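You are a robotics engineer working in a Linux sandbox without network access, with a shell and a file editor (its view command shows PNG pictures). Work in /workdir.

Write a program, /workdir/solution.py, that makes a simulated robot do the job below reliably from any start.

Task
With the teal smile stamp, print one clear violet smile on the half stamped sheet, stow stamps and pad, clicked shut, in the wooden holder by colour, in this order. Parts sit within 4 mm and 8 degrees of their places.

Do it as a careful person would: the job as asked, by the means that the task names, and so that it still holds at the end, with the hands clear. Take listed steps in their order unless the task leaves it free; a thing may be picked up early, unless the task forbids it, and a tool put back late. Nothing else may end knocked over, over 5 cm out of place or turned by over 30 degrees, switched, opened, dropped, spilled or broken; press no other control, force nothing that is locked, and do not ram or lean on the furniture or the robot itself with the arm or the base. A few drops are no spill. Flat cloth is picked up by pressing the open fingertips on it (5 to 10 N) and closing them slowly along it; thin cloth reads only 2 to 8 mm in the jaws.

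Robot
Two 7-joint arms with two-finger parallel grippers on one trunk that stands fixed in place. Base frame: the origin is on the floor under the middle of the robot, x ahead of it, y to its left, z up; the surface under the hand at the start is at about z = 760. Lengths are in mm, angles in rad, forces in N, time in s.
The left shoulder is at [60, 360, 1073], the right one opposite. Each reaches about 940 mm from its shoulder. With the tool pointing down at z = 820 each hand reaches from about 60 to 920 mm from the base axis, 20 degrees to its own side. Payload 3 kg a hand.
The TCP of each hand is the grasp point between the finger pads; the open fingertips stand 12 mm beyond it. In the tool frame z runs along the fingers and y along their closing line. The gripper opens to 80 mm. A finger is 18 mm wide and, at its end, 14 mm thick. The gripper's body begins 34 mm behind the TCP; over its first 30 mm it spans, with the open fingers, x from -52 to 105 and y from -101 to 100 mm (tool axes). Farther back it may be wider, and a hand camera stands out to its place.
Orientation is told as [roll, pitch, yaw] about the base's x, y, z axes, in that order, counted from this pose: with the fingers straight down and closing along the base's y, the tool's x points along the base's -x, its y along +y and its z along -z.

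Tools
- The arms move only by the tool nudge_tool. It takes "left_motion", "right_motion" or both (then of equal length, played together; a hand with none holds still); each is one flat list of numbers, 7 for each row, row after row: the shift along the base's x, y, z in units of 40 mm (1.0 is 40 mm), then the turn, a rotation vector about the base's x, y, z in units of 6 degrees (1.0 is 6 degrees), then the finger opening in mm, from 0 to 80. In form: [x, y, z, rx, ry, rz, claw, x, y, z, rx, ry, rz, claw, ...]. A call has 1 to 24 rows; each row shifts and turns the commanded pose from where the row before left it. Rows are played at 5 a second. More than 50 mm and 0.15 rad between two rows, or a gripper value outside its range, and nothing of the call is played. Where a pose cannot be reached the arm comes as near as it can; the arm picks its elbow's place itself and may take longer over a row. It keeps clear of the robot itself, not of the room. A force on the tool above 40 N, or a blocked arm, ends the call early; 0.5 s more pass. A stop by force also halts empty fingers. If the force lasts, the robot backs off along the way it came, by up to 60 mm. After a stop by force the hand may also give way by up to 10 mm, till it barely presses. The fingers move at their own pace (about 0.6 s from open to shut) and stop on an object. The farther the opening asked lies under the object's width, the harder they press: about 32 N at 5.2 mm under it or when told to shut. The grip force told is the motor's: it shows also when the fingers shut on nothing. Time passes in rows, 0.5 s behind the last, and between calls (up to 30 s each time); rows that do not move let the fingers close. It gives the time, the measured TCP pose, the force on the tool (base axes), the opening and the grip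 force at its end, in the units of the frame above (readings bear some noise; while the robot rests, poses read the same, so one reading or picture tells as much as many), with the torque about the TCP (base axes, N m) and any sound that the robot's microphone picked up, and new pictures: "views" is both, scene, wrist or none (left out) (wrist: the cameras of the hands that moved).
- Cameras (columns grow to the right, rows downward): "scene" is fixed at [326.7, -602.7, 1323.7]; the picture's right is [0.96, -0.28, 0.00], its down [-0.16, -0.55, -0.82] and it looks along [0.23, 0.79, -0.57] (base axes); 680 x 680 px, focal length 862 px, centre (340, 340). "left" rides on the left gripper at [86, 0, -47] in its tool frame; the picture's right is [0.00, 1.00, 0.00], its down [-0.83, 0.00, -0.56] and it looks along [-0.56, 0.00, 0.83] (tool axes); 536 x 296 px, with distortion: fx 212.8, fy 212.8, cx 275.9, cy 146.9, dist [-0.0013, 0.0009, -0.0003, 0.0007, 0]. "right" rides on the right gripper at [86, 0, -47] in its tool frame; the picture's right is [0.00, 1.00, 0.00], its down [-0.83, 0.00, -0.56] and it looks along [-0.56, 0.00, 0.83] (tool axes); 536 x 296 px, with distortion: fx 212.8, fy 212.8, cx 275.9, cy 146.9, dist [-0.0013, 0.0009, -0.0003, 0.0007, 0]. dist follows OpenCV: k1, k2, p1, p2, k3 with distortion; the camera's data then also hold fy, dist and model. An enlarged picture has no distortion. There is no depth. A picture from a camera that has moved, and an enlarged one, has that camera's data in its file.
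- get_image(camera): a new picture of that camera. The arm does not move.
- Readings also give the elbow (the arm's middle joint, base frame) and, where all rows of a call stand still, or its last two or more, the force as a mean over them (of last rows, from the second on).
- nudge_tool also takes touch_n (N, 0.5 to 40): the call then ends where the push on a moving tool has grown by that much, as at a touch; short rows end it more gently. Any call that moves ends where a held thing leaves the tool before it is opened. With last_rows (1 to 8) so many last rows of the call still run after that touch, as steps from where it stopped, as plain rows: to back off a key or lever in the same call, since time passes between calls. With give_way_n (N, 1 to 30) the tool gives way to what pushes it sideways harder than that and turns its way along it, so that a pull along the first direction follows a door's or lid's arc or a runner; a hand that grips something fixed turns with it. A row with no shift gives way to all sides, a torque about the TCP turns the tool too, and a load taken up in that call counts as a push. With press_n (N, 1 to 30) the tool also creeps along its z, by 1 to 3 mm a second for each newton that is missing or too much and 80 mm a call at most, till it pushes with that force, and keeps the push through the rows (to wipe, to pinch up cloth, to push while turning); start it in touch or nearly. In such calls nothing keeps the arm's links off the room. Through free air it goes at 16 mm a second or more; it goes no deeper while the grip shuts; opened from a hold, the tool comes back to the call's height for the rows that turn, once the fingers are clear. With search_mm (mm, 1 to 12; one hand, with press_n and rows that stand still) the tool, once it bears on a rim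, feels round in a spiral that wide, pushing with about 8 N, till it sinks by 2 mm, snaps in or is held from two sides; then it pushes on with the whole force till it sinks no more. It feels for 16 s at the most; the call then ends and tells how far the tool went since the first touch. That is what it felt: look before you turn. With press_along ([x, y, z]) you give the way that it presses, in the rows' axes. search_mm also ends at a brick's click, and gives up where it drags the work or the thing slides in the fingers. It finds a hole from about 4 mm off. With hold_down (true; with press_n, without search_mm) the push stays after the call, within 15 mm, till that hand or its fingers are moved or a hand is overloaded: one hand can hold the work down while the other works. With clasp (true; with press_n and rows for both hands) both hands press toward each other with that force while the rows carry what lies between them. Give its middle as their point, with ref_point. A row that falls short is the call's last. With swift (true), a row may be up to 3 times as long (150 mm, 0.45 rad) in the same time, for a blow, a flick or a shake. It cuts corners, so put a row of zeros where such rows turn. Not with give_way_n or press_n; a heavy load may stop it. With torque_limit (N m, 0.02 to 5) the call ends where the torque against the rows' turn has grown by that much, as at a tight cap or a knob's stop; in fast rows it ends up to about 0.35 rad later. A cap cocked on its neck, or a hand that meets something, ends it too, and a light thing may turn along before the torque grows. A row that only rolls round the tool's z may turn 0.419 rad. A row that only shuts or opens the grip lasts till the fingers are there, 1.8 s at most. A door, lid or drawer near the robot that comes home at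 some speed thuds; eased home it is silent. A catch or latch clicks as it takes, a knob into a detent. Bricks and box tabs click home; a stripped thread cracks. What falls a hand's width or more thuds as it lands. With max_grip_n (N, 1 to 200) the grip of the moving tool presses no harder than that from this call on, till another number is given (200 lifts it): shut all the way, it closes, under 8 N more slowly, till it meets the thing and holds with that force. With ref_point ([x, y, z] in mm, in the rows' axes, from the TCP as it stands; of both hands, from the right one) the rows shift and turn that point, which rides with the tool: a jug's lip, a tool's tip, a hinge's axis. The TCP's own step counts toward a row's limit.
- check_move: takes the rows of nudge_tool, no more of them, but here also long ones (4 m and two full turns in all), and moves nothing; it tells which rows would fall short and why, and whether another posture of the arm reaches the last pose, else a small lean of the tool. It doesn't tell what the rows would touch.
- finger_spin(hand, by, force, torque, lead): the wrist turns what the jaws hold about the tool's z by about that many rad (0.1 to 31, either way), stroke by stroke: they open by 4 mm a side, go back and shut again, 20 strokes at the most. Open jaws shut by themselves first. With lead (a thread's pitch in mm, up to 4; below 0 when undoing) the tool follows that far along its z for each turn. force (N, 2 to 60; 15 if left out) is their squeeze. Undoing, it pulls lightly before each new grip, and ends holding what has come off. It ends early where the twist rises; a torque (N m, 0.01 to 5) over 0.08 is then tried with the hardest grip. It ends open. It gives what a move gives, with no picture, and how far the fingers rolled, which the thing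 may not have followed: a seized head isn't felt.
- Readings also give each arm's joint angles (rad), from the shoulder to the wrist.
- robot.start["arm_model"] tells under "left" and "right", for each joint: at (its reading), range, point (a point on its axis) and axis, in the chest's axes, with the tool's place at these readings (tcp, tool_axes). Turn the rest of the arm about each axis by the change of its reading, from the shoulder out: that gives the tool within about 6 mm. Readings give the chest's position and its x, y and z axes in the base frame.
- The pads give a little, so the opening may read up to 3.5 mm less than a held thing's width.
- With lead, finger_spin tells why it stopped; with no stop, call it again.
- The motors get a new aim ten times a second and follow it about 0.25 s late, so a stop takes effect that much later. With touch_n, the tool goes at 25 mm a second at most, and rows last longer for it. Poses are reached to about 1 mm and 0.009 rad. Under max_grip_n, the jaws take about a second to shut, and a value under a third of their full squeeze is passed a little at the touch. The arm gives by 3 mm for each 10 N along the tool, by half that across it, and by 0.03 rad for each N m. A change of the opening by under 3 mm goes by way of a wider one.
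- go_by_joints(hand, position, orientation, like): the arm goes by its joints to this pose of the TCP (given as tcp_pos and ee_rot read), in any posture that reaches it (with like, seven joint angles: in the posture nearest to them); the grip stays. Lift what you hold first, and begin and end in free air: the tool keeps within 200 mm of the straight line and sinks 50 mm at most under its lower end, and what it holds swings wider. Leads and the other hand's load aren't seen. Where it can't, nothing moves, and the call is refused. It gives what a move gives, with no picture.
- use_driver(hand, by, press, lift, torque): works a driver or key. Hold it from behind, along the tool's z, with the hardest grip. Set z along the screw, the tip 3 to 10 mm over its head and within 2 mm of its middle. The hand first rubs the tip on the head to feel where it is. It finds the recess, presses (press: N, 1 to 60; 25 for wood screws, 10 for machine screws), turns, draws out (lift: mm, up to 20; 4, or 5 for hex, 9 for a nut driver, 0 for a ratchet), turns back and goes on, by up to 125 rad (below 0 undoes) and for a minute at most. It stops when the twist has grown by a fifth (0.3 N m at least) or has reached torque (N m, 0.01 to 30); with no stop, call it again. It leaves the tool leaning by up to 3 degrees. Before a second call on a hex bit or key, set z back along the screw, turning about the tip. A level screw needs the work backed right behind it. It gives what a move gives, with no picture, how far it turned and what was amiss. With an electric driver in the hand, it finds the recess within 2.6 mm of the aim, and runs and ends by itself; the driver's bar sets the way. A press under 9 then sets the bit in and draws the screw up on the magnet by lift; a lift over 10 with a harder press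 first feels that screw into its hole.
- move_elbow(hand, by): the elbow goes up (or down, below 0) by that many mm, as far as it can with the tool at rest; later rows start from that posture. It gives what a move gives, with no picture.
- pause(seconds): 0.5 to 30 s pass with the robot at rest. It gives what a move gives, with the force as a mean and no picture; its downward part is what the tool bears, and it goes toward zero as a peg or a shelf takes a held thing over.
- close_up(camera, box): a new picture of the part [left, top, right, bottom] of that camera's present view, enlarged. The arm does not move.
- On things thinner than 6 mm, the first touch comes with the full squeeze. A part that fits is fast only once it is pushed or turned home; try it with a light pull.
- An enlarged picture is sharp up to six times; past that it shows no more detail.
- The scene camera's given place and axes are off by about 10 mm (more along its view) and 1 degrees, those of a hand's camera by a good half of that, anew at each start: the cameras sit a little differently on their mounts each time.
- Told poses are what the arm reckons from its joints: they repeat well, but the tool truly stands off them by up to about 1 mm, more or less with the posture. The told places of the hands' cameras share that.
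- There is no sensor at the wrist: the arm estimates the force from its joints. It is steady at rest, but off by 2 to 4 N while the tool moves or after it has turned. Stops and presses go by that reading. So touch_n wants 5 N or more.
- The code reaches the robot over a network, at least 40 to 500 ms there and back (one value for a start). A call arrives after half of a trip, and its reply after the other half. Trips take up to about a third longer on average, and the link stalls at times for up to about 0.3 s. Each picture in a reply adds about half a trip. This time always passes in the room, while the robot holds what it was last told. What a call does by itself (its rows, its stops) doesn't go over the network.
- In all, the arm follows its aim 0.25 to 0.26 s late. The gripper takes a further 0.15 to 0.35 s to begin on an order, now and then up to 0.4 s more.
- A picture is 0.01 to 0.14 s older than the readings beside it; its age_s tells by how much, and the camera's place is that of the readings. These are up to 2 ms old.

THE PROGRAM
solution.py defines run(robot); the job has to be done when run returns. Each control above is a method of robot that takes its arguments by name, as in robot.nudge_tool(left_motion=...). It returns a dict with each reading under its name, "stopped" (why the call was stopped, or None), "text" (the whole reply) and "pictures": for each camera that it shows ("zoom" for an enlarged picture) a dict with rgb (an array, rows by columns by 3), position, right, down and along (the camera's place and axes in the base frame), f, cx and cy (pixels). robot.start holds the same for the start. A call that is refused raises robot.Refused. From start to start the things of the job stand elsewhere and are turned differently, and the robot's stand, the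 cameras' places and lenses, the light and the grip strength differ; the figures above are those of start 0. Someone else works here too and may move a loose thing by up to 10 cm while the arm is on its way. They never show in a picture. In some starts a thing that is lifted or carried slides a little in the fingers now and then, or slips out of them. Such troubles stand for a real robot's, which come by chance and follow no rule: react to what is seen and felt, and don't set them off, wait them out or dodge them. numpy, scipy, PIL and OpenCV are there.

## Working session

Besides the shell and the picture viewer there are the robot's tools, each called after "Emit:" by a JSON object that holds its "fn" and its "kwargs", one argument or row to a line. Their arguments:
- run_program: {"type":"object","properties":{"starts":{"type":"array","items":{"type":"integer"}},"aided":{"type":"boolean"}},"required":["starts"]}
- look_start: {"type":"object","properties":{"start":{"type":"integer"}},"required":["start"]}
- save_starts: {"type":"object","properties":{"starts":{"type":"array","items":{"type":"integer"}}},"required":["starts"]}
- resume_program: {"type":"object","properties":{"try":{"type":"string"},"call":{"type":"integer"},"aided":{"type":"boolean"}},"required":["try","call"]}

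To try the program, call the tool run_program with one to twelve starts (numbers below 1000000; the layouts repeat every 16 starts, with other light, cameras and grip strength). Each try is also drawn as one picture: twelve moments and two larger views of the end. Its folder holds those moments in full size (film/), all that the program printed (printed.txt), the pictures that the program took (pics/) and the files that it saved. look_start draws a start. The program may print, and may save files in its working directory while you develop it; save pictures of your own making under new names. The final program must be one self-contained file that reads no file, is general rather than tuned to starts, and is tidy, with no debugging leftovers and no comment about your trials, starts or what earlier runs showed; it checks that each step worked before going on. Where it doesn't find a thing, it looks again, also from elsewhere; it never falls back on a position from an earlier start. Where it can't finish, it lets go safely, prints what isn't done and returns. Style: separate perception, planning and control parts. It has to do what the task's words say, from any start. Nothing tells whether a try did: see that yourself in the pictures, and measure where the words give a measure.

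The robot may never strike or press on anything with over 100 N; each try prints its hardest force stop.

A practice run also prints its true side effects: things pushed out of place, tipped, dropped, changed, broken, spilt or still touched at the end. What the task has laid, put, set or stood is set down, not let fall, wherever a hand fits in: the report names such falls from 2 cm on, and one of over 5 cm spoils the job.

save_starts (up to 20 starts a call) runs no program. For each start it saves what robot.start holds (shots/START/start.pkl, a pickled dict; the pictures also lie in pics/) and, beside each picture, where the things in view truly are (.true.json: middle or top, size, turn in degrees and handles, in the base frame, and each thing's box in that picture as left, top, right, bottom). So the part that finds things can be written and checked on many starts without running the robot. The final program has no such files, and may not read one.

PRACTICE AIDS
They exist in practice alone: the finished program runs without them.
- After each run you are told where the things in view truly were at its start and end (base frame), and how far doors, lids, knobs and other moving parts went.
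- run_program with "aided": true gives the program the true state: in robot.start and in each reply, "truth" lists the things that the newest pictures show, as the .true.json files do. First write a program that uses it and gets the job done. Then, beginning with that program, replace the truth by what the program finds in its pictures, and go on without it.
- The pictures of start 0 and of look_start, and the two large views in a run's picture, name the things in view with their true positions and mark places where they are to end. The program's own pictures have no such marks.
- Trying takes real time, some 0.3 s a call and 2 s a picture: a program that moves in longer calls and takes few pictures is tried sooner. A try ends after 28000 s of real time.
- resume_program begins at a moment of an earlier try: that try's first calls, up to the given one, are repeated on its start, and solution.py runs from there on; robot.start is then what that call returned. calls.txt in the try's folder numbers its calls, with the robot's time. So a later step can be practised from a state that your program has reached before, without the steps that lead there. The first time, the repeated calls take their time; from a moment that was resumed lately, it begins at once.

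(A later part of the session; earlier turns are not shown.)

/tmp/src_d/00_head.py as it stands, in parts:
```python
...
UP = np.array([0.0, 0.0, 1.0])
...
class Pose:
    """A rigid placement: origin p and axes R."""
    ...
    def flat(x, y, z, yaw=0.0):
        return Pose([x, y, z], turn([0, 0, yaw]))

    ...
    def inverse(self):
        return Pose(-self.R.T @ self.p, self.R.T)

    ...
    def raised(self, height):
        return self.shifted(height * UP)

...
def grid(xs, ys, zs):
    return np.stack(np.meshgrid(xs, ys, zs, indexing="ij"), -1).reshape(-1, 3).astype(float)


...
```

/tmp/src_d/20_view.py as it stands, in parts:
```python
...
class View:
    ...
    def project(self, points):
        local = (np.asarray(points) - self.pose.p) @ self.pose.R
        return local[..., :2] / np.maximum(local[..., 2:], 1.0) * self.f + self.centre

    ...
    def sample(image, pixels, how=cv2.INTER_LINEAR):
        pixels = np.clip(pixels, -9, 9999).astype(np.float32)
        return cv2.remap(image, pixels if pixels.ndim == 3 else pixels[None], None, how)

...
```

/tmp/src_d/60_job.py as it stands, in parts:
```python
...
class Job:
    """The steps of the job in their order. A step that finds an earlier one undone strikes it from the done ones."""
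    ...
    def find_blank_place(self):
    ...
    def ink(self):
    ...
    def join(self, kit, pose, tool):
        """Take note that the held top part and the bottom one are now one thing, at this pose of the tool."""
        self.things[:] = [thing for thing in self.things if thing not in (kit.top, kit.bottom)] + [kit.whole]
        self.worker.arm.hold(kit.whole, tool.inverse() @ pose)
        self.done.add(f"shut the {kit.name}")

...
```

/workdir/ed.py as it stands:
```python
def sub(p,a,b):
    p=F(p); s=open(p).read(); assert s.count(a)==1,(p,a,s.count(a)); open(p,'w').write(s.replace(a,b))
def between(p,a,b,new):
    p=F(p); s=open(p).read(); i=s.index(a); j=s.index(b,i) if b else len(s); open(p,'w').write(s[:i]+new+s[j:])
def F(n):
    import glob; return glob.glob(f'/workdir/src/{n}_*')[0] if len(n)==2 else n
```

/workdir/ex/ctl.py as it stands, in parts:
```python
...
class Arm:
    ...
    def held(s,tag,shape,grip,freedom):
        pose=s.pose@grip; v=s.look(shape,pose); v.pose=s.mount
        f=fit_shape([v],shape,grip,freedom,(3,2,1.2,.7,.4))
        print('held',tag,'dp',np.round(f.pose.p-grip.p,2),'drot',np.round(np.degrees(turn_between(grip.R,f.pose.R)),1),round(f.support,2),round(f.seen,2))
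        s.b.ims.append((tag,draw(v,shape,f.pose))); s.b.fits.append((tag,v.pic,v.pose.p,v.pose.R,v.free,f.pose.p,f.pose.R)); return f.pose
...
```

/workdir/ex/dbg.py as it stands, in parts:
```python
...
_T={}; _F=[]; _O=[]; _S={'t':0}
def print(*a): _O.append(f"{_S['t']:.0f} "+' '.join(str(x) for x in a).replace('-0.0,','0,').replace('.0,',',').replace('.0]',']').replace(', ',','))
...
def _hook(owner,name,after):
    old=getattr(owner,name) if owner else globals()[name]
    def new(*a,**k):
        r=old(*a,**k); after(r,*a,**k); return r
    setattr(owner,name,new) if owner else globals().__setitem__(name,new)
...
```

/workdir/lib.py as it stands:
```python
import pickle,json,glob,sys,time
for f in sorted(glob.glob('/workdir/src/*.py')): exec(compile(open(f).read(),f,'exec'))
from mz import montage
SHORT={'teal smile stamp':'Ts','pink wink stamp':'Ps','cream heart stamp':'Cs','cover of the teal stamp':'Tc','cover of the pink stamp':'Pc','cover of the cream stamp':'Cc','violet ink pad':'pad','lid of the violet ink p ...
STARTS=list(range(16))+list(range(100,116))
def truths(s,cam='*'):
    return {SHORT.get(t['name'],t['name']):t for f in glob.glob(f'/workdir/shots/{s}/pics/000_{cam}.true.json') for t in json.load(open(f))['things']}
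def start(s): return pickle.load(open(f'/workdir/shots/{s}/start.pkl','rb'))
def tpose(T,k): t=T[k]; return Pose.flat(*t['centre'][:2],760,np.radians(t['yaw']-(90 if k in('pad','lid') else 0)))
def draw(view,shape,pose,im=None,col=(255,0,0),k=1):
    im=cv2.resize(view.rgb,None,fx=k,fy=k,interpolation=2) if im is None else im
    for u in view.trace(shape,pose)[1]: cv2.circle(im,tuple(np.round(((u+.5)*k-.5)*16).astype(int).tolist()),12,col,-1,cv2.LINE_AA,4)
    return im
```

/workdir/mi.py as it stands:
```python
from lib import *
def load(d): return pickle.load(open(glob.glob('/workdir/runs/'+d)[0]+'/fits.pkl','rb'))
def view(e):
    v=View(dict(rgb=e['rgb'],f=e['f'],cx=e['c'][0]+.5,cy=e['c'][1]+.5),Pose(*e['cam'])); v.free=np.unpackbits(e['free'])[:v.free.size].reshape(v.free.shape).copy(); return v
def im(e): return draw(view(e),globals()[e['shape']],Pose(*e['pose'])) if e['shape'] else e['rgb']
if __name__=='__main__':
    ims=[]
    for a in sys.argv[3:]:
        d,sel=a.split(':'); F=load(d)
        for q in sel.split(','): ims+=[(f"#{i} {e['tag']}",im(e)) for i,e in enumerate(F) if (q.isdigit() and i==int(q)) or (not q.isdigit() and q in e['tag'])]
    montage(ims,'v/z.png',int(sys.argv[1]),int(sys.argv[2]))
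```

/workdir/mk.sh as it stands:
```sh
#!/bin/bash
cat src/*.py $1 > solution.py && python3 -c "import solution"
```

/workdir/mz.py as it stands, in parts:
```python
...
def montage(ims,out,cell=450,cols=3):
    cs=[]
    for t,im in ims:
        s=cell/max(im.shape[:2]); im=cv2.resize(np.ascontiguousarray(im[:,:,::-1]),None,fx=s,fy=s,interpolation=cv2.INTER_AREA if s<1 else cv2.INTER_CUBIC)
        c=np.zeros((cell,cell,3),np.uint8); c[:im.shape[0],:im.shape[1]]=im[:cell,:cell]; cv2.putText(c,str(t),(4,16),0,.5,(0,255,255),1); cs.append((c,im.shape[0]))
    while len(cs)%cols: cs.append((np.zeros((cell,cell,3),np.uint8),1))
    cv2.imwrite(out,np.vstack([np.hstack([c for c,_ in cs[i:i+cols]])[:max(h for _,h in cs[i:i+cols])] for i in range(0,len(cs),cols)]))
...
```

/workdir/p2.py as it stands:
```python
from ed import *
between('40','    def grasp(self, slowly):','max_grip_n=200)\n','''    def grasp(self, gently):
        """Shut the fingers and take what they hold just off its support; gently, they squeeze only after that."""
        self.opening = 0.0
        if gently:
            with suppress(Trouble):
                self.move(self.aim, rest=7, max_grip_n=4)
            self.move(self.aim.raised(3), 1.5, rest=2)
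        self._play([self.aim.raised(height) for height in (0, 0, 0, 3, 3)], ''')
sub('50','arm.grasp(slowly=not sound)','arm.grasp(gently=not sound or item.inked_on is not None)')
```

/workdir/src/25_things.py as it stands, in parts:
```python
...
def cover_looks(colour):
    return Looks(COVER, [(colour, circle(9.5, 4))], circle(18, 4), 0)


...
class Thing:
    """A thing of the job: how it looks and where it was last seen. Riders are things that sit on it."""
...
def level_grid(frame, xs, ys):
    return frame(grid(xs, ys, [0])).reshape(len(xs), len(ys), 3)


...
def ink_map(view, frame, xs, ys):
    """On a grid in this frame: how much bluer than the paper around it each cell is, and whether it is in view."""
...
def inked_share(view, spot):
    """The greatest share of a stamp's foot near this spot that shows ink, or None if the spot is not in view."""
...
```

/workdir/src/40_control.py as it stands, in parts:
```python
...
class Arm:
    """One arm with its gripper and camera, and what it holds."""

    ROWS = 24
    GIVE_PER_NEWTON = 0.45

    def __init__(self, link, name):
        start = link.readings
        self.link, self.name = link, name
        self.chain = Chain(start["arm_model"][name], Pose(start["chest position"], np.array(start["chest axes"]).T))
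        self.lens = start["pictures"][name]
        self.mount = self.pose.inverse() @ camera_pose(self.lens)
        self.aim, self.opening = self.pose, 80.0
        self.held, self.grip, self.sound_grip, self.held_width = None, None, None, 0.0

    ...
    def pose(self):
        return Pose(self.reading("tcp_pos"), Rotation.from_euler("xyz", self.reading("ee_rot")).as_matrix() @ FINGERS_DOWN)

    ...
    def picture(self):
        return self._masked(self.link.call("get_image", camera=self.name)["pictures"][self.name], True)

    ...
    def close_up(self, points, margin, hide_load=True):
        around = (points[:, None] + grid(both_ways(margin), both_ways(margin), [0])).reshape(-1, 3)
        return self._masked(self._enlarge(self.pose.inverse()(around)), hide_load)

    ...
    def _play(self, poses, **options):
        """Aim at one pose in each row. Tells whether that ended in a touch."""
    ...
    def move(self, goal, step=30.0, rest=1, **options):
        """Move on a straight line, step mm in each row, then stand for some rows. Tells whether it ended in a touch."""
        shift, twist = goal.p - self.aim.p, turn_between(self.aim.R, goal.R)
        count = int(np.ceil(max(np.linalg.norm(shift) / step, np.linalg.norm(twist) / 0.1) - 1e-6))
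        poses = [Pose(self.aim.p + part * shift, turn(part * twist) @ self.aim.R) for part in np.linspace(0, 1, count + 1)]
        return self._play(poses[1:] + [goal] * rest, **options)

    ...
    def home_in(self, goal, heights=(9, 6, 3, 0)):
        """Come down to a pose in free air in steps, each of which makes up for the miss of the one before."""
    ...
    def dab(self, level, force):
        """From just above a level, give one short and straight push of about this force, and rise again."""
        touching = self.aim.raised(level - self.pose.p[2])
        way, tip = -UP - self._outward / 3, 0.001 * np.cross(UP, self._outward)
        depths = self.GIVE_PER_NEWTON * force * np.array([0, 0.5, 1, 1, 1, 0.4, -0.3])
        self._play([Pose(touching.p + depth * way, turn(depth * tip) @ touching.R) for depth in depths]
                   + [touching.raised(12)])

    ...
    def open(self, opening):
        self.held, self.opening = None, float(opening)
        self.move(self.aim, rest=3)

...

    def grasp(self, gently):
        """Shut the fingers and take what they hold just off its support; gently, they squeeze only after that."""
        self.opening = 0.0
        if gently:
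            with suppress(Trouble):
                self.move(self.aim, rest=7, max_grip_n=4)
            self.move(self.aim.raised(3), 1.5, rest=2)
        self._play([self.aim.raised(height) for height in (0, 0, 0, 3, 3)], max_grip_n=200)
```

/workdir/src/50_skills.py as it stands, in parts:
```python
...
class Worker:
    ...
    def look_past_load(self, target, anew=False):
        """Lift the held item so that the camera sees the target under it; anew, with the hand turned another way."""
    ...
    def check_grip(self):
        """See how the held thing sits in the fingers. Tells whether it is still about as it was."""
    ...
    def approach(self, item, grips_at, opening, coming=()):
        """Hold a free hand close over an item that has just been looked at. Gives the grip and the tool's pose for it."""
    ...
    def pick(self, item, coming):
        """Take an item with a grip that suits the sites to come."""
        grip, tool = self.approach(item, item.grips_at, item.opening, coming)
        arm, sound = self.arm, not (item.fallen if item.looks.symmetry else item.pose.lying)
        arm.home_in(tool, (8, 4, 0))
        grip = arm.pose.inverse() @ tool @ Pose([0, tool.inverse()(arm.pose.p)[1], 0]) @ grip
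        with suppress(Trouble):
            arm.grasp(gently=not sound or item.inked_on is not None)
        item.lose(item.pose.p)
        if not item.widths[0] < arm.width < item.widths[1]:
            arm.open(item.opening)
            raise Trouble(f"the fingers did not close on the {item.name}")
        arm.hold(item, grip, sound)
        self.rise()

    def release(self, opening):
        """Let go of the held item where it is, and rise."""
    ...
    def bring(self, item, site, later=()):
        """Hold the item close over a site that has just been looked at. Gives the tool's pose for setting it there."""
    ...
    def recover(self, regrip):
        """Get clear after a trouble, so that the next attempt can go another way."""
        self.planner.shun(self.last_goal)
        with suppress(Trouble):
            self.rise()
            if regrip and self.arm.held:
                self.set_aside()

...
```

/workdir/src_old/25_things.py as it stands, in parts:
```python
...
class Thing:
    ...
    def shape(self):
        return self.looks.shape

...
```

```bash
cd /workdir && python3 mi.py 500 3 054_start219:47,51,52,54 054_start215:93,96; awk '$2>218 && $2<241' runs/054_start219/calls.txt | tr '\n' ';'
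```

```text
154 218.8 s go_by_joints;155 219.1 s get_image;156 219.6 s close_up;157 220.9 s nudge_tool;158 222.3 s nudge_tool;159 222.6 s get_image;160 224.8 s nudge_tool;161 226.1 s nudge_tool;162 227.3 s nudge_tool;163 231.8 s nudge_tool;164 233.5 s nudge_tool;165 235.4 s nudge_tool;166 237.2 s nudge_tool;167 238.6 s nudge_tool;168 238.9 s close_up;169 240.6 s nudge_tool;170 240.9 s close_up;
```

View /workdir/v/z.png

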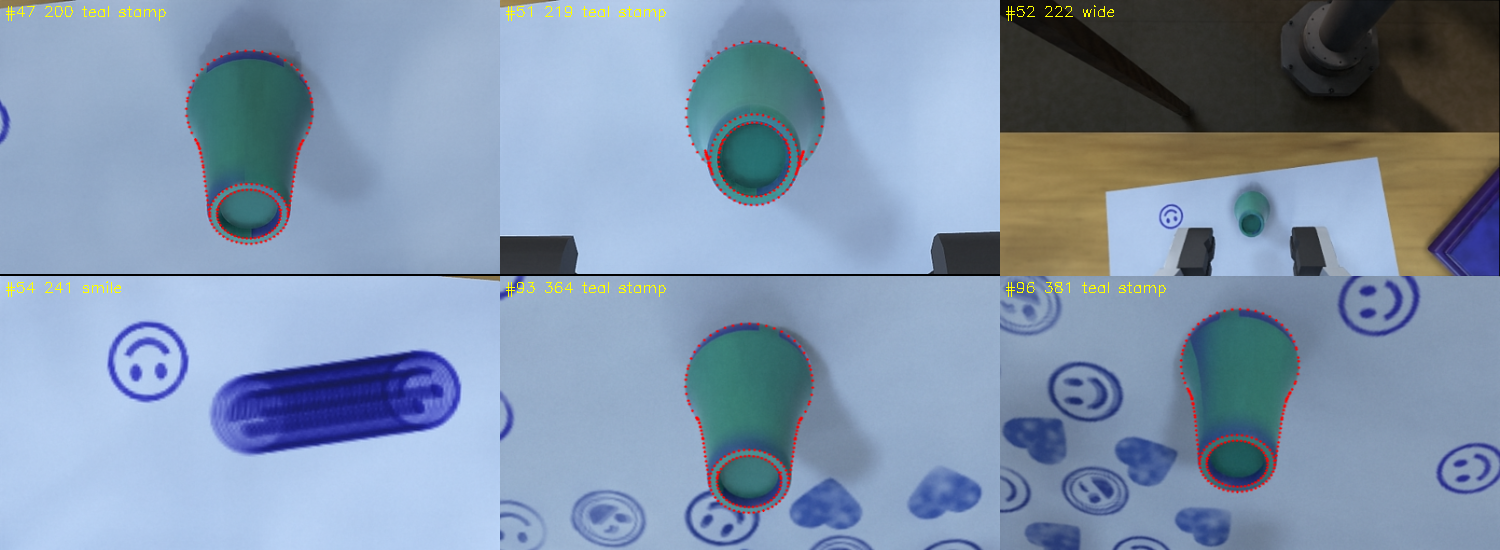

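```bash
cd /workdir && cat > p3.py <<'E'
from ed import *
between('40','    def grasp(self, gently):',None,'''    def grasp(self, slowly):
        """Shut the fingers and take what they hold just off its support."""
        self.opening = 0.0
        if slowly:
            with suppress(Trouble):
                self.move(self.aim, rest=5, max_grip_n=6)
        self._play([self.aim.raised(height) for height in (0, 0, 0, 3, 3)], max_grip_n=200)

    def pluck(self):
        """Shut the fingers while they rise, so that a thing leaves its support as soon as it is held."""
        self.opening = 0.0
        self.move(self.aim.raised(7), 1, max_grip_n=200)
''')
sub('50','''        arm.home_in(tool, (8, 4, 0))
        grip = arm.pose.inverse() @ tool @ Pose([0, tool.inverse()(arm.pose.p)[1], 0]) @ grip
        with suppress(Trouble):
            arm.grasp(gently=not sound or item.inked_on is not None)
''','''        wet = sound and item.inked_on is not None
        tool = tool.raised(-arm.PLUCK_RISE * wet)
        arm.home_in(tool, (8, 4, 0))
        grip = arm.pose.inverse() @ tool @ Pose([0, tool.inverse()(arm.pose.p)[1], 0]) @ grip
        with suppress(Trouble):
            if wet:
                arm.pluck()
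            else:
                arm.grasp(slowly=not sound)
''')
sub('40','''    GIVE_PER_NEWTON = 0.45
''','''    GIVE_PER_NEWTON = 0.45
    PLUCK_RISE = 1.5
''')
E
PYTHONPATH=. python3 p3.py
cat > ex/e26.py <<'E'
def _sheet():
    t=_T['sheet']; c=np.array(t['own_corners'],float); a=(c[2]+c[3]-c[0]-c[1]); b=c[0]+c[3]-c[1]-c[2]; a=a*297+np.array([b[1],-b[0],0])*210; return Pose.flat(*c.mean(0)[:2],760,np.arctan2(a[1],a[0]))
_G={}
_hook(Planner,'choose_grip',lambda r,s,t,*a,**k: _G.update(g=r and (r[0][0],int(round(np.degrees(np.arcsin(-r[1].inverse().R[2,0])))))))
_hook(Arm,'touch_down',lambda r,s,goal,*a: _G.update(z=goal.p[2]))
_hook(Arm,'press',lambda r,s,*a,**k: print('above %.1f'%(r.p[2]-_G['z']-.6)))
def _run(robot):
    job=Job(robot); w=job.worker; job.find_blank_place(); st=job.stamp; ALL=st.grips
    g=np.random.default_rng()
    for k,xy in enumerate(grid([-122,-92],np.linspace(-75,75,5),[0])):
        xy=xy+[g.uniform(-2,2),g.uniform(-4,4),0]
        try:
            job.spots=_sheet()([xy]); st.grips=ALL; job.ink()
            tool,_=w.bring(st,job.print_site); w.arm.home_in(tool.raised(2),(10,6,3,0)); w.release(st.opening)
            _,tool=w.approach(st,pushing_grips,0); p=st.pose.p.copy(); S=_sheet(); arm=w.arm
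            arm.home_in(tool.raised(2.5),(8,5,2.5,0)); arm.dab(tool.p[2],9); arm.picture(); S1=_sheet()
            st.grips=[[ALL[6]],[ALL[7]],ALL[:1],[ALL[7]],ALL[3:5],ALL[5:6],ALL[1:3]][k%7]
            w.pick(st,[job.ink_site]); mode=_G['g']
            for a in range(2):
                if a: w.look_past_load(Thing('p',cover_looks('violet'),Pose(p)))
                v=w.arm.close_up(p[None],30); sh=inked_share(v,p); _O.pop()
                if sh is not None: break
            _F[-1].update(mode=mode,spot=p)
            print('%s%d'%mode,'%.2f'%(sh or 0),'mv %.0f %.0f'%(np.linalg.norm(S1(xy)-S(xy)),np.linalg.norm(_sheet()(xy)-S1(xy))),w.arm.width); w.check_grip()
        except NotFound: break
        except Trouble as e: print(str(e)[:60]); w.recover(False)
        if _S['t']>900: break
E
./mk.sh "ex/dbg.py ex/e26.py"
```

```text
(no output)
```

Emit:
{"fn": "run_program", "kwargs": {
  "starts": [215,219,11,1],
  "aided": true
}}

```text
start 215: the program ran to its end; ended at 705 s after 607 calls; force stops 1, the hardest at 40 N; side effects: none; picture: runs/055_start215/film.png
truly, at the start (base frame, mm): teal smile stamp middle [754.0, -72.0, 780.0], turned -86.0 degrees; half stamped sheet middle [673.0, -341.0, 760.0], its own corners [[513.0, -255.0, 760.0], [539.0, -464.0, 760.0], [834.0, -427.0, 760.0], [808.0, -219.0, 761.0]], 100% lying open; wooden stamp holder middle [717.0, 141.0, 774.0], turned 128.0 degrees; violet ink pad middle [607.0, -150.0, 766.0], turned -95.0 degrees; cover of the teal stamp middle [544.0, -67.0, 763.0], turned 114.0 degrees; cover of the pink stamp middle [558.0, 126.0, 763.0], turned 139.0 degrees; cover of the cream stamp middle [545.0, 17.0, 763.0], turned -161.0 degrees; lid of the violet ink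 pad middle [812.0, -150.0, 766.0], turned -103.0 degrees; pink wink stamp middle [696.0, -58.0, 780.0], turned 9.0 degrees; cream heart stamp middle [848.0, -41.0, 780.0], turned -140.0 degrees
truly, at the end (base frame, mm): teal smile stamp middle [573.0, -279.0, 780.0], turned -86.0 degrees; half stamped sheet middle [673.0, -341.0, 760.0], its own corners [[513.0, -255.0, 760.0], [539.0, -464.0, 760.0], [834.0, -427.0, 760.0], [808.0, -219.0, 761.0]], 100% lying open; wooden stamp holder middle [717.0, 141.0, 774.0], turned 128.0 degrees; violet ink pad middle [607.0, -149.0, 766.0], turned -95.0 degrees; cover of the teal stamp middle [544.0, -67.0, 763.0], turned 114.0 degrees; cover of the pink stamp middle [558.0, 126.0, 763.0], turned 139.0 degrees; cover of the cream stamp middle [545.0, 17.0, 763.0], turned -161.0 degrees; lid of the violet ink pad middle [812.0, -150.0, 766.0], turned -103.0 degrees; pink wink stamp middle [696.0, -58.0, 780.0], turned 9.0 degrees; cream heart stamp middle [848.0, -41.0, 780.0], turned -140.0 degrees
60 above -0.3 | 112 r32 0.40 mv 0 0 15.6 | 112 SLID #35 False ([0.2,0.2,-2.2],[0,-1,-0]) | 116 SLID #36 False ([-2.7,0,2.2],[0,-5,0]) | 134 above 0.4 | 188 r-40 0.39 mv 0 0 15.9 | 188 SLID #53 False None | 192 SLID #54 False None | 197 SLID #57 False None | 210 above -0.3 | 214 SLID #58 False None | 218 SLID #60 False None | 259 r0 0.38 mv 0 0 18.0 | 276 above -0.5 | 323 r-40 0.37 mv 0 0 16.2 | 340 above -0.9 | 386 r-22 0.39 mv 0 0 18.3 | 407 above -0.9 | 455 r-32 0.40 mv 0 0 18.3 | 472 above -0.9 | 518 r12 0.38 mv 0 0 17.7 | 536 above -0.7 | 586 r32 0.38 mv 0 0 15.6 | 603 above -0.3 | 656 r-40 0.39 mv 0 0 15.9 | 672 above -0.3 | 701 !! STOP nudge_tool stopped in row 3 (right hand): the force on the tool passed its limit at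 40 N (the readings are from after the stop); the comma | 702 the right arm was stopped: stopped in row 3 (right hand): th | 705 cpu 41

start 219: the program ran to its end; ended at 937 s after 677 calls; force stops 1, the hardest at 40 N; side effects: teal stamp is still touched; picture: runs/055_start219/film.png
truly, at the start (base frame, mm): teal smile stamp middle [751.0, -72.0, 780.0], turned 130.0 degrees; half stamped sheet middle [673.0, -341.0, 760.0], its own corners [[513.0, -255.0, 760.0], [539.0, -464.0, 760.0], [834.0, -427.0, 760.0], [808.0, -219.0, 761.0]], 100% lying open; wooden stamp holder middle [781.0, 81.0, 774.0], turned 90.0 degrees; violet ink pad middle [571.0, -167.0, 766.0], turned -136.0 degrees; cover of the teal stamp middle [586.0, -60.0, 763.0], turned -38.0 degrees; cover of the pink stamp middle [550.0, 147.0, 763.0], turned 96.0 degrees; cover of the cream stamp middle [585.0, 19.0, 763.0], turned -99.0 degrees; lid of the violet ink pad middle [745.0, -166.0, 766.0], turned 70.0 degrees; pink wink stamp middle [665.0, -85.0, 780.0], turned 13.0 degrees; cream heart stamp middle [875.0, -75.0, 780.0], turned -78.0 degrees
truly, at the end (base frame, mm): teal smile stamp middle [571.0, -274.0, 841.0], turned -37.0 degrees; half stamped sheet middle [673.0, -341.0, 760.0], its own corners [[513.0, -255.0, 760.0], [539.0, -464.0, 760.0], [834.0, -427.0, 760.0], [808.0, -219.0, 761.0]], 100% lying open; wooden stamp holder middle [781.0, 81.0, 774.0], turned 90.0 degrees; violet ink pad middle [568.0, -167.0, 766.0], turned -136.0 degrees; cover of the teal stamp middle [586.0, -60.0, 763.0], turned -38.0 degrees; cover of the pink stamp middle [550.0, 147.0, 763.0], turned 96.0 degrees; cover of the cream stamp middle [585.0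, 19.0, 763.0], turned -99.0 degrees; lid of the violet ink pad middle [745.0, -166.0, 766.0], turned 70.0 degrees; pink wink stamp middle [736.0, -81.0, 780.0], turned 10.0 degrees; cream heart stamp middle [875.0, -75.0, 780.0], turned -78.0 degrees
ve -0.5 | 292 r0 0.38 mv 0 0 18.0 | 299 SLID #72 False ([0,0,-2.1],[0,-8,-0]) | 305 aside teal stamp [646.2,-23.5,760] [0,0,36] | 365 above -1.3 | 375 SLID #89 False ([-1.7,0,-0.1],[0,-8,0]) | 380 aside teal stamp [575.3,-524.1,760] [0,0,-18] | 420 SLID #98 False ([-0.5,0.1,-1.4],[0,-8,-0]) | 425 aside teal stamp [575.3,-524.1,760] [0,0,36] | 519 r-40 0.51 mv 0 0 15.8 | 539 above -0.5 | 597 r-22 0.40 mv 0 0 18.0 | 617 above -1.1 | 672 r-32 0.39 mv 0 0 18.7 | 672 SLID #149 False ([1.6,0.1,-2.6],[0,-1,-0]) | 693 above 1.4 | 750 r12 0.53 mv 0 0 17.6 | 769 !! STOP nudge_tool stopped in row 2 (right hand): the force on the tool passed its limit at 40 N (the readings are from after the stop); the comma | 770 the right arm was stopped: stopped in row 2 (right hand): th | 797 above -0.5 | 857 r-40 0.39 mv 0 0 15.4 | 877 above -0.3 | 886 SLID #193 False None | 935 r0 0.39 mv 0 0 17.8 | 935 cpu 44

start 11: the program ran to its end; ended at 714 s after 600 calls; force stops 0; side effects: teal stamp is still touched; picture: runs/055_start11/film.png
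truly, at the start (base frame, mm): teal smile stamp middle [751.0, -72.0, 780.0], turned 130.0 degrees; half stamped sheet middle [673.0, -341.0, 760.0], its own corners [[513.0, -255.0, 760.0], [539.0, -464.0, 760.0], [834.0, -427.0, 760.0], [808.0, -219.0, 761.0]], 100% lying open; wooden stamp holder middle [781.0, 81.0, 774.0], turned 90.0 degrees; violet ink pad middle [571.0, -167.0, 766.0], turned -136.0 degrees; cover of the teal stamp middle [586.0, -60.0, 763.0], turned -38.0 degrees; cover of the pink stamp middle [550.0, 147.0, 763.0], turned 96.0 degrees; cover of the cream stamp middle [585.0, 19.0, 763.0], turned -99.0 degrees; lid of the violet ink pad middle [745.0, -166.0, 766.0], turned 70.0 degrees; pink wink stamp middle [665.0, -85.0, 780.0], turned 13.0 degrees; cream heart stamp middle [875.0, -75.0, 780.0], turned -78.0 degrees
truly, at the end (base frame, mm): teal smile stamp middle [571.0, -279.0, 841.0], turned 98.0 degrees; half stamped sheet middle [674.0, -341.0, 760.0], its own corners [[513.0, -256.0, 760.0], [539.0, -464.0, 760.0], [834.0, -427.0, 760.0], [808.0, -219.0, 761.0]], 100% lying open; wooden stamp holder middle [781.0, 81.0, 774.0], turned 90.0 degrees; violet ink pad middle [565.0, -168.0, 766.0], turned -136.0 degrees; cover of the teal stamp middle [586.0, -60.0, 763.0], turned -38.0 degrees; cover of the pink stamp middle [550.0, 147.0, 763.0], turned 96.0 degrees; cover of the cream stamp middle [585.0, 19.0, 763.0], turned -99.0 degrees; lid of the violet ink pad middle [745.0, -166.0, 766.0], turned 70.0 degrees; pink wink stamp middle [665.0, -85.0, 780.0], turned 13.0 degrees; cream heart stamp middle [875.0, -75.0, 780.0], turned -78.0 degrees
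r32 0.40 mv 0 0 15.7 | 130 above -0.4 | 134 SLID #42 False ([0.5,-0.1,0.3],[0,-5,0]) | 140 SLID #45 False ([-1.5,0,-0.1],[0,1,-0]) | 189 r-40 0.39 mv 0 0 16.2 | 207 above -0.5 | 255 r0 0.38 mv 0 0 18.6 | 255 SLID #71 False ([-1,0,-1.1],[0,-2,0]) | 260 SLID #72 True ([0.7,0,3],[0,2,-0]) | 278 above -0.8 | 331 the teal stamp slipped out of the fingers | 368 above -0.6 | 416 r-22 0.41 mv 0 0 18.4 | 419 !! STOP go_by_joints stopped (right hand): the held thing left the tool; the commanded pose is now the measured one | 423 the teal stamp slipped out of the fingers | 461 above -1.4 | 468 SLID #119 False ([0.9,0.1,-0.1],[0,-2,-0]) | 508 r12 0.38 mv 0 0 18.1 | 524 above -0.6 | 576 r32 0.38 mv 0 0 15.8 | 576 SLID #144 False ([-1.3,0.1,-0.8],[0,-2,-0]) | 585 SLID #148 False ([-1.7,0,1.3],[0,-3,0]) | 597 above -0.4 | 650 r-40 0.41 mv 0 0 16.2 | 667 above -0.3 | 713 r0 0.38 mv 0 0 18.2 | 713 cpu 50

start 1: the program ran to its end; ended at 688 s after 611 calls; force stops 0; side effects: teal stamp is still touched; picture: runs/055_start1/film.png
truly, at the start (base frame, mm): teal smile stamp middle [789.0, -122.0, 780.0], turned -82.0 degrees; half stamped sheet middle [723.0, -391.0, 760.0], its own corners [[563.0, -305.0, 760.0], [589.0, -514.0, 760.0], [884.0, -477.0, 760.0], [858.0, -269.0, 761.0]], 100% lying open; wooden stamp holder middle [762.0, 31.0, 774.0], turned -88.0 degrees; violet ink pad middle [658.0, -233.0, 766.0], turned -78.0 degrees; cover of the teal stamp middle [657.0, -111.0, 763.0], turned -172.0 degrees; cover of the pink stamp middle [630.0, -20.0, 763.0], turned 22.0 degrees; cover of the cream stamp middle [596.0, -127.0, 763.0], turned 77.0 degrees; lid of the violet ink pad middle [798.0, -207.0, 766.0], turned -108.0 degrees;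 pink wink stamp middle [705.0, -128.0, 780.0], turned 40.0 degrees; cream heart stamp middle [889.0, -113.0, 780.0], turned 9.0 degrees
truly, at the end (base frame, mm): teal smile stamp middle [622.0, -334.0, 840.0], turned -146.0 degrees; half stamped sheet middle [724.0, -392.0, 760.0], its own corners [[564.0, -307.0, 760.0], [591.0, -515.0, 760.0], [885.0, -477.0, 760.0], [858.0, -269.0, 761.0]], 100% lying open; wooden stamp holder middle [762.0, 31.0, 774.0], turned -88.0 degrees; violet ink pad middle [659.0, -232.0, 766.0], turned -78.0 degrees; cover of the teal stamp middle [657.0, -111.0, 763.0], turned -172.0 degrees; cover of the pink stamp middle [630.0, -20.0, 763.0], turned 22.0 degrees; cover of the cream stamp middle [596.0, -127.0, 763.0], turned 77.0 degrees; lid of the violet ink pad middle [798.0, -207.0, 766.0], turned -108.0 degrees; pink wink stamp middle [705.0, -128.0, 780.0], turned 40.0 degrees; cream heart stamp middle [889.0, -113.0, 780.0], turned 9.0 degrees
51 above 0.2 | 100 r32 0.50 mv 0 0 16.3 | 102 SLID #32 False ([0.9,0.1,-2],[0,-1,-0]) | 117 above 0.8 | 124 SLID #38 False ([-2.1,0,0.4],[0,-4,0]) | 171 r-40 0.56 mv 0 0 16.6 | 187 above -1.3 | 232 r0 0.39 mv 0 0 18.5 | 248 above -0.1 | 296 r-40 0.38 mv 0 0 16.3 | 312 above -0.8 | 362 r-22 0.38 mv 0 0 18.5 | 370 SLID #101 False ([1.1,0,-0.9],[0,1,0]) | 382 above 0.6 | 428 r-32 0.40 mv 0 0 18.2 | 449 above -0.2 | 493 r12 0.39 mv 0 0 18.2 | 509 above -0.4 | 559 r32 0.39 mv 0 0 16.1 | 575 above -0.0 | 627 r-40 0.39 mv 0 0 16.3 | 643 above -0.0 | 688 r0 0.38 mv 0 0 18.2 | 688 cpu 41
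```

```bash
cd /workdir && cat > t42.py <<'E'
from mi import *
ims=[]
for dd in sorted(glob.glob('runs/05[45]_*')):
    F=pickle.load(open(dd+'/fits.pkl','rb'))
    for i,e in enumerate(F):
        if 'spot' in e:
            spot=e['spot']; v=view(e); sh=inked_share(v,spot) or 0
            if not(0.43<sh<0.8 or (i<40 and '055' in dd)): continue
            st=np.arange(-15,15,.1); cells=level_grid(Pose(spot),-st,-st)
            im_=v.sample(v.rgb,v.project(cells),cv2.INTER_CUBIC); im_=np.clip(im_*(200/np.median(im_)),0,255).astype(np.uint8)
            ims.append((dd[5:]+' %.2f'%sh,im_))
montage(ims,'v/z.png',280,4)
E
python3 t42.py; awk '$1>750 && $1<771' runs/055_start219/out.txt | cut -c1-130; awk '$1>52 && $1<101' runs/055_start1/out.txt | cut -c1-130;  awk '$1>125 && $1<172' runs/055_start1/out.txt | cut -c1-130
```

```text
753    #168 see pad [568.9,-165.4,760] [0,0,134.8] d 0.5 sc 0.96 col 0.80 ([569,-166,766],-136,0)
765    touch [0,0.1,0.1] w 17.6 ([567,-167,792],143,1)
769 !! STOP nudge_tool stopped in row 2 (right hand): the force on the tool passed its limit at 40 N (the readings are from after 
770 the right arm was stopped: stopped in row 2 (right hand): th
67    released
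67    grip teal stamp ('right',0,[0,0,52],1)
70    #24 see teal stamp [612.6,-480.5,760] [0,0,-11] d 0.6 sc 1.00 col 0.90 ([613,-481,780],-127,0)
80    grip teal stamp ('right',32,[-5,0,40],2)
88    #28 see teal stamp [610.7,-479.3,760] [0,0,-11] d 2.3 sc 0.82 col 1.00 ([613,-481,780],-128,0)
100 r32 0.50 mv 0 0 16.3
135    released
135    grip teal stamp ('right',0,[0,0,52],1)
142    #40 see teal stamp [610.1,-448.1,760] [0,0,135] d 3.9 sc 1.00 col 0.95 ([610,-449,780],-170,0)
152    grip teal stamp ('right',-40,[6,0,38],2)
158    #44 see teal stamp [609.1,-446.4,760] [0,0,135] d 1.9 sc 0.96 col 0.93 ([609,-447,780],-170,0)
171 r-40 0.56 mv 0 0 16.6
```

View /workdir/v/z.png

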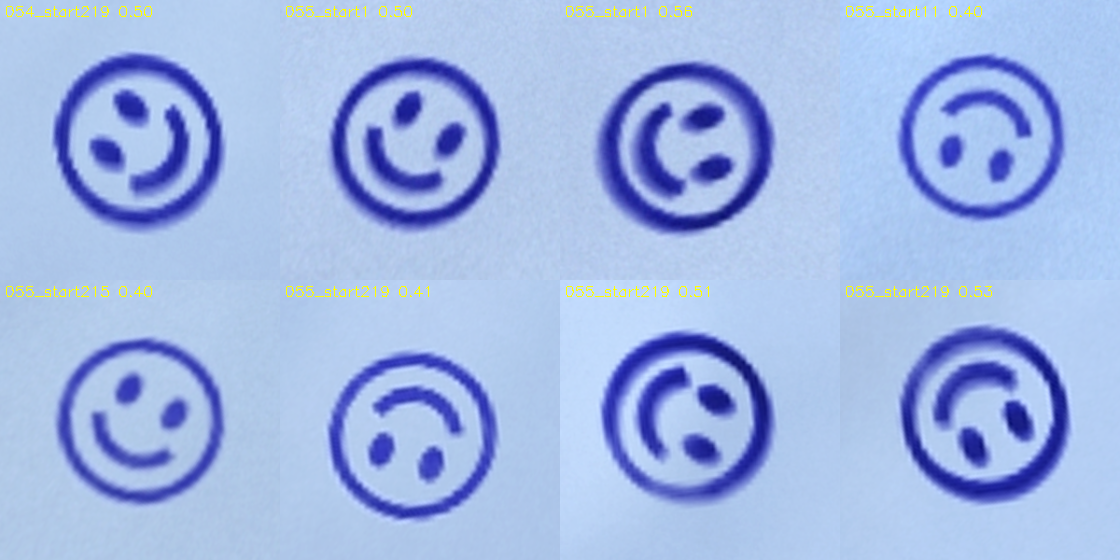

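```bash
cd /workdir && awk '($2>86 && $2<101)||($2>157 && $2<170)' runs/055_start1/calls.txt | tr '\n' ';'; cat > solution.py <<'E'
import numpy as np
def run(robot):
    n=lambda rows,**k: robot.nudge_tool(right_motion=[float(v) for z,o in rows for v in (0,0,z/40,0,0,0,o)],**k)
    def p(r): print(r['t'],r['right_tcp_pos'],r['right_width'],r['stopped'])
    p(robot.start)
    p(n([(1,0)]*8+[(0,0)],max_grip_n=9))
    p(n([(0,0)]*3+[(15,0)]*4,max_grip_n=200))
    robot.nudge_tool(right_motion=[0,0,0,0,0,0,0],views='wrist')
    robot.close_up(camera='right',box=[170,40,380,240])
E
```

```text
80 87.9 s go_by_joints;81 88.1 s get_image;82 88.3 s close_up;83 89.2 s nudge_tool;84 90.5 s nudge_tool;85 90.6 s get_image;86 92.5 s nudge_tool;87 93.5 s nudge_tool;88 94.6 s nudge_tool;89 96.8 s nudge_tool;90 98.4 s nudge_tool;91 99.7 s nudge_tool;92 99.8 s close_up;93 100.0 s close_up;138 157.5 s go_by_joints;139 157.7 s get_image;140 157.9 s close_up;141 158.9 s nudge_tool;142 160.1 s nudge_tool;143 160.2 s get_image;144 162.2 s nudge_tool;145 163.2 s nudge_tool;146 164.3 s nudge_tool;147 166.5 s nudge_tool;148 168.2 s nudge_tool;149 169.4 s nudge_tool;150 169.5 s close_up;
```

Emit:
{"fn": "resume_program", "kwargs": {
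  "try": "055_start1",
  "call": 88
}}

```text
start 1: the program ran to its end; ended at 100 s after 4 calls; force stops 0; side effects: teal stamp is still touched; picture: runs/056_start1/film.png
truly, at the start (base frame, mm): teal smile stamp middle [789.0, -122.0, 780.0], turned -82.0 degrees; half stamped sheet middle [723.0, -391.0, 760.0], its own corners [[563.0, -305.0, 760.0], [589.0, -514.0, 760.0], [884.0, -477.0, 760.0], [858.0, -269.0, 761.0]], 100% lying open; wooden stamp holder middle [762.0, 31.0, 774.0], turned -88.0 degrees; violet ink pad middle [658.0, -233.0, 766.0], turned -78.0 degrees; cover of the teal stamp middle [657.0, -111.0, 763.0], turned -172.0 degrees; cover of the pink stamp middle [630.0, -20.0, 763.0], turned 22.0 degrees; cover of the cream stamp middle [596.0, -127.0, 763.0], turned 77.0 degrees; lid of the violet ink pad middle [798.0, -207.0, 766.0], turned -108.0 degrees; pink wink stamp middle [705.0, -128.0, 780.0], turned 40.0 degrees; cream heart stamp middle [889.0, -113.0, 780.0], turned 9.0 degrees
truly, at the end (base frame, mm): teal smile stamp middle [612.0, -481.0, 843.0], turned -127.0 degrees; half stamped sheet middle [723.0, -391.0, 760.0], its own corners [[563.0, -305.0, 760.0], [589.0, -514.0, 760.0], [884.0, -477.0, 760.0], [858.0, -269.0, 761.0]], 100% lying open; wooden stamp holder middle [762.0, 31.0, 774.0], turned -88.0 degrees; violet ink pad middle [658.0, -233.0, 766.0], turned -78.0 degrees; cover of the teal stamp middle [657.0, -111.0, 763.0], turned -172.0 degrees; cover of the pink stamp middle [630.0, -20.0, 763.0], turned 22.0 degrees; cover of the cream stamp middle [596.0, -127.0, 763.0], turned 77.0 degrees; lid of the violet ink pad middle [798.0, -207.0, 766.0], turned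 -108.0 degrees; pink wink stamp middle [705.0, -128.0, 780.0], turned 40.0 degrees; cream heart stamp middle [889.0, -113.0, 780.0], turned 9.0 degrees
94.6 [615.0, -481.3, 797.7] 36.0 None
97.0 [614.9, -481.4, 806.0] 15.6 None
99.0 [614.4, -481.6, 866.3] 14.9 None
```

Emit:
{"fn": "resume_program", "kwargs": {
  "try": "055_start1",
  "call": 146
}}

```text
start 1: the program ran to its end; ended at 170 s after 4 calls; force stops 0; side effects: teal stamp is still touched; picture: runs/057_start1/film.png
truly, at the start (base frame, mm): teal smile stamp middle [789.0, -122.0, 780.0], turned -82.0 degrees; half stamped sheet middle [723.0, -391.0, 760.0], its own corners [[563.0, -305.0, 760.0], [589.0, -514.0, 760.0], [884.0, -477.0, 760.0], [858.0, -269.0, 761.0]], 100% lying open; wooden stamp holder middle [762.0, 31.0, 774.0], turned -88.0 degrees; violet ink pad middle [658.0, -233.0, 766.0], turned -78.0 degrees; cover of the teal stamp middle [657.0, -111.0, 763.0], turned -172.0 degrees; cover of the pink stamp middle [630.0, -20.0, 763.0], turned 22.0 degrees; cover of the cream stamp middle [596.0, -127.0, 763.0], turned 77.0 degrees; lid of the violet ink pad middle [798.0, -207.0, 766.0], turned -108.0 degrees; pink wink stamp middle [705.0, -128.0, 780.0], turned 40.0 degrees; cream heart stamp middle [889.0, -113.0, 780.0], turned 9.0 degrees
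truly, at the end (base frame, mm): teal smile stamp middle [610.0, -447.0, 842.0], turned -169.0 degrees; half stamped sheet middle [724.0, -392.0, 760.0], its own corners [[564.0, -307.0, 760.0], [591.0, -515.0, 760.0], [885.0, -477.0, 760.0], [858.0, -269.0, 761.0]], 100% lying open; wooden stamp holder middle [762.0, 31.0, 774.0], turned -88.0 degrees; violet ink pad middle [658.0, -233.0, 766.0], turned -78.0 degrees; cover of the teal stamp middle [657.0, -111.0, 763.0], turned -172.0 degrees; cover of the pink stamp middle [630.0, -20.0, 763.0], turned 22.0 degrees; cover of the cream stamp middle [596.0, -127.0, 763.0], turned 77.0 degrees; lid of the violet ink pad middle [798.0, -207.0, 766.0], turned -108.0 degrees; pink wink stamp middle [705.0, -128.0, 780.0], turned 40.0 degrees; cream heart stamp middle [889.0, -113.0, 780.0], turned 9.0 degrees
164.3 [614.8, -447.4, 796.5] 36.0 None
166.7 [614.7, -447.3, 804.1] 15.8 None
168.8 [614.8, -447.1, 864.1] 14.9 None
```

```bash
cd /workdir && python3 -c "
from mi import *
from PIL import Image
montage([(f[5:15],np.array(Image.open(f).convert('RGB'))) for f in sorted(glob.glob('runs/05[67]*/pics/*zoom*.png'))],'v/z.png',600,2)"
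```

```text
(no output)
```

View /workdir/v/z.png

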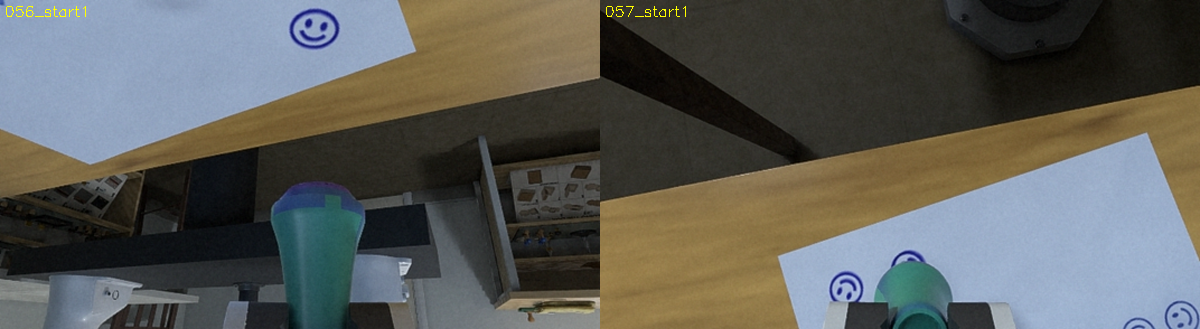

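```bash
cd /workdir && python3 -c "
from mi import *
from PIL import Image
a,b=[np.array(Image.open(f).convert('RGB')) for f in sorted(glob.glob('runs/05[67]*/pics/*zoom*.png'))]; k=a.shape[1]/600
c=lambda im,x,y,r:cv2.resize(im[max(0,int((y-r)*k)):int((y+r)*k),int((x-r)*k):int((x+r)*k)],(300,300),interpolation=2)
montage([('a',c(a,315,30,30)),('b',c(b,246,288,22)),('b',c(b,308,262,22))],'v/z.png',300,3)"
```

```text
(no output)
```

View /workdir/v/z.png

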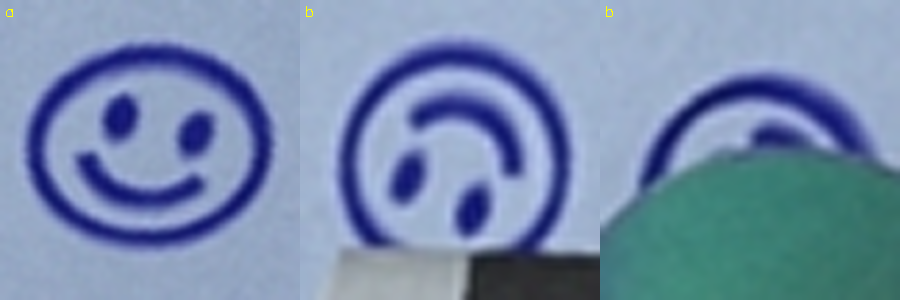

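```bash
cd /workdir && cat > t43.py <<'E'
from mi import *
def dark(v,spot):
    st=np.arange(-16,16,.2); ink,sh=ink_map(v,Pose(spot),st,st); return np.percentile(ink[np.hypot(st[:,None],st)<13],90)
if __name__=='__main__':
  for dd in sorted(glob.glob('runs/04[789]_start1*')+glob.glob('runs/05[045]_start1*')):
    try: F=pickle.load(open(dd+'/fits.pkl','rb'))
    except Exception: continue
    o=[]
    for e in F:
        if 'spot' in e:
            v=view(e); sh=inked_share(v,e['spot']) or 0
            if sh<.44: o.append('%s %.2f/%.2f'%(''.join(map(str,e['mode'])) if dd<'runs/054' else '',sh,dark(v,e['spot'])))
    print(dd[5:],*o)
E
python3 t43.py; awk '($2>70 && $2<82)||($2>142 && $2<153)' runs/055_start1/calls.txt | tr '\n' ';'
```

```text
049_start1 0.44S 0.37/0.62 0.22F 0.37/0.62 0.55F 0.38/0.61 0.11F 0.37/0.59 0.22S 0.37/0.56 0.11S 0.37/0.58 0.55S 0.37/0.53 0.44F 0.38/0.62 0S 0.38/0.58 0.33F 0.37/0.58
049_start11 0.33F 0.38/0.63 0.22F 0.37/0.59 0F 0.37/0.59 0.44F 0.37/0.55 0S 0.38/0.58 0.55F 0.37/0.54 0.33S 0.37/0.60 0.55S 0.38/0.58 0.11S 0.37/0.56
050_start1 flat149 0.38/0.57 flat149 0.38/0.46 flat149 0.39/0.55
050_start11 flat149 0.38/0.57 flat149 0.38/0.50 flat149 0.38/0.52
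054_start1  0.40/0.57  0.39/0.58  0.39/0.58  0.38/0.45  0.39/0.58  0.38/0.56
054_start11  0.40/0.53  0.38/0.56  0.39/0.55  0.37/0.49  0.39/0.55  0.39/0.52
055_start1  0.39/0.57  0.38/0.47  0.38/0.57  0.40/0.53  0.39/0.50  0.39/0.54  0.39/0.52  0.38/0.59
055_start11  0.40/0.55  0.39/0.55  0.38/0.56  0.41/0.51  0.38/0.55  0.38/0.49  0.41/0.49  0.38/0.52
66 70.3 s go_by_joints;67 70.4 s get_image;68 70.6 s close_up;69 71.5 s nudge_tool;70 72.8 s nudge_tool;71 72.9 s get_image;72 74.6 s nudge_tool;73 75.7 s nudge_tool;74 76.7 s nudge_tool;75 77.7 s nudge_tool;76 80.0 s nudge_tool;77 80.1 s get_image;124 142.2 s go_by_joints;125 142.3 s get_image;126 142.6 s close_up;127 143.6 s nudge_tool;128 144.8 s nudge_tool;129 144.9 s get_image;130 146.7 s nudge_tool;131 147.7 s nudge_tool;132 148.7 s nudge_tool;133 149.8 s nudge_tool;134 152.0 s nudge_tool;135 152.1 s get_image;
```

```bash
cd /workdir && grep -h -A8 "^def _dab" runs/049_start1/solution.py | grep -n "depths\|'F'\|np.array" ; cat > ex/raw1.py <<'E'
import numpy as np
PROFILE=[0,1,1,-0.8]
def run(robot):
    r=robot.start; p=np.array(r['right_tcp_pos']); UP=np.array([0,0,1.])
    out=(p-[60,-360,0])*[1,1,0]; out/=np.linalg.norm(out)
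    way,tip=-UP-out/3,0.001*np.cross(UP,out); t=(812.1-p[2])*UP
    S=[np.zeros(6)]+[np.r_[t+d*way,d*tip] for d in 4.05*np.array(PROFILE)]+[np.r_[t+12*UP,0,0,0]]
    robot.nudge_tool(right_motion=[float(v) for d in np.diff(S,axis=0) for v in (*d[:3]/40,*np.degrees(d[3:])/6,0)])
    n=lambda rows,**k: robot.nudge_tool(right_motion=[float(v) for z,o in rows for v in (0,0,z/40,0,0,0,o)],**k)
    n([(0,36)]*3+[(-8,36)]*4+[(-2.6,36),(0,36)])
    print(n([(1,0)]*7+[(0,0)]+[(20,0)]*3)['right_width'])
    robot.close_up(camera='right',box=[220,90,340,170])
E
cp ex/raw1.py solution.py
```

```text
4:    depths = self.GIVE_PER_NEWTON * force * np.array(RAMPS[ramp])
5:    self._play([Pose(touching.p + (depth * way if depth>-2 else -depth*UP), turn(max(depth,-1.3) * tip) @ touching.R) for depth in depths] + [touching.raised(12)])
```

Emit:
{"fn": "resume_program", "kwargs": {
  "try": "055_start1",
  "call": 75
}}

```text
start 1: the program ran to its end; ended at 85 s after 4 calls; force stops 0; side effects: teal stamp is still touched; picture: runs/058_start1/film.png
truly, at the start (base frame, mm): teal smile stamp middle [789.0, -122.0, 780.0], turned -82.0 degrees; half stamped sheet middle [723.0, -391.0, 760.0], its own corners [[563.0, -305.0, 760.0], [589.0, -514.0, 760.0], [884.0, -477.0, 760.0], [858.0, -269.0, 761.0]], 100% lying open; wooden stamp holder middle [762.0, 31.0, 774.0], turned -88.0 degrees; violet ink pad middle [658.0, -233.0, 766.0], turned -78.0 degrees; cover of the teal stamp middle [657.0, -111.0, 763.0], turned -172.0 degrees; cover of the pink stamp middle [630.0, -20.0, 763.0], turned 22.0 degrees; cover of the cream stamp middle [596.0, -127.0, 763.0], turned 77.0 degrees; lid of the violet ink pad middle [798.0, -207.0, 766.0], turned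 -108.0 degrees; pink wink stamp middle [705.0, -128.0, 780.0], turned 40.0 degrees; cream heart stamp middle [889.0, -113.0, 780.0], turned 9.0 degrees
truly, at the end (base frame, mm): teal smile stamp middle [612.0, -481.0, 846.0], turned -127.0 degrees; half stamped sheet middle [723.0, -391.0, 760.0], its own corners [[563.0, -305.0, 760.0], [589.0, -514.0, 760.0], [884.0, -477.0, 760.0], [858.0, -269.0, 761.0]], 100% lying open; wooden stamp holder middle [762.0, 31.0, 774.0], turned -88.0 degrees; violet ink pad middle [658.0, -233.0, 766.0], turned -78.0 degrees; cover of the teal stamp middle [657.0, -111.0, 763.0], turned -172.0 degrees; cover of the pink stamp middle [630.0, -20.0, 763.0], turned 22.0 degrees; cover of the cream stamp middle [596.0, -127.0, 763.0], turned 77.0 degrees; lid of the violet ink pad middle [798.0, -207.0, 766.0], turned -108.0 degrees; pink wink stamp middle [705.0, -128.0, 780.0], turned 40.0 degrees; cream heart stamp middle [889.0, -113.0, 780.0], turned 9.0 degrees
18.5
```

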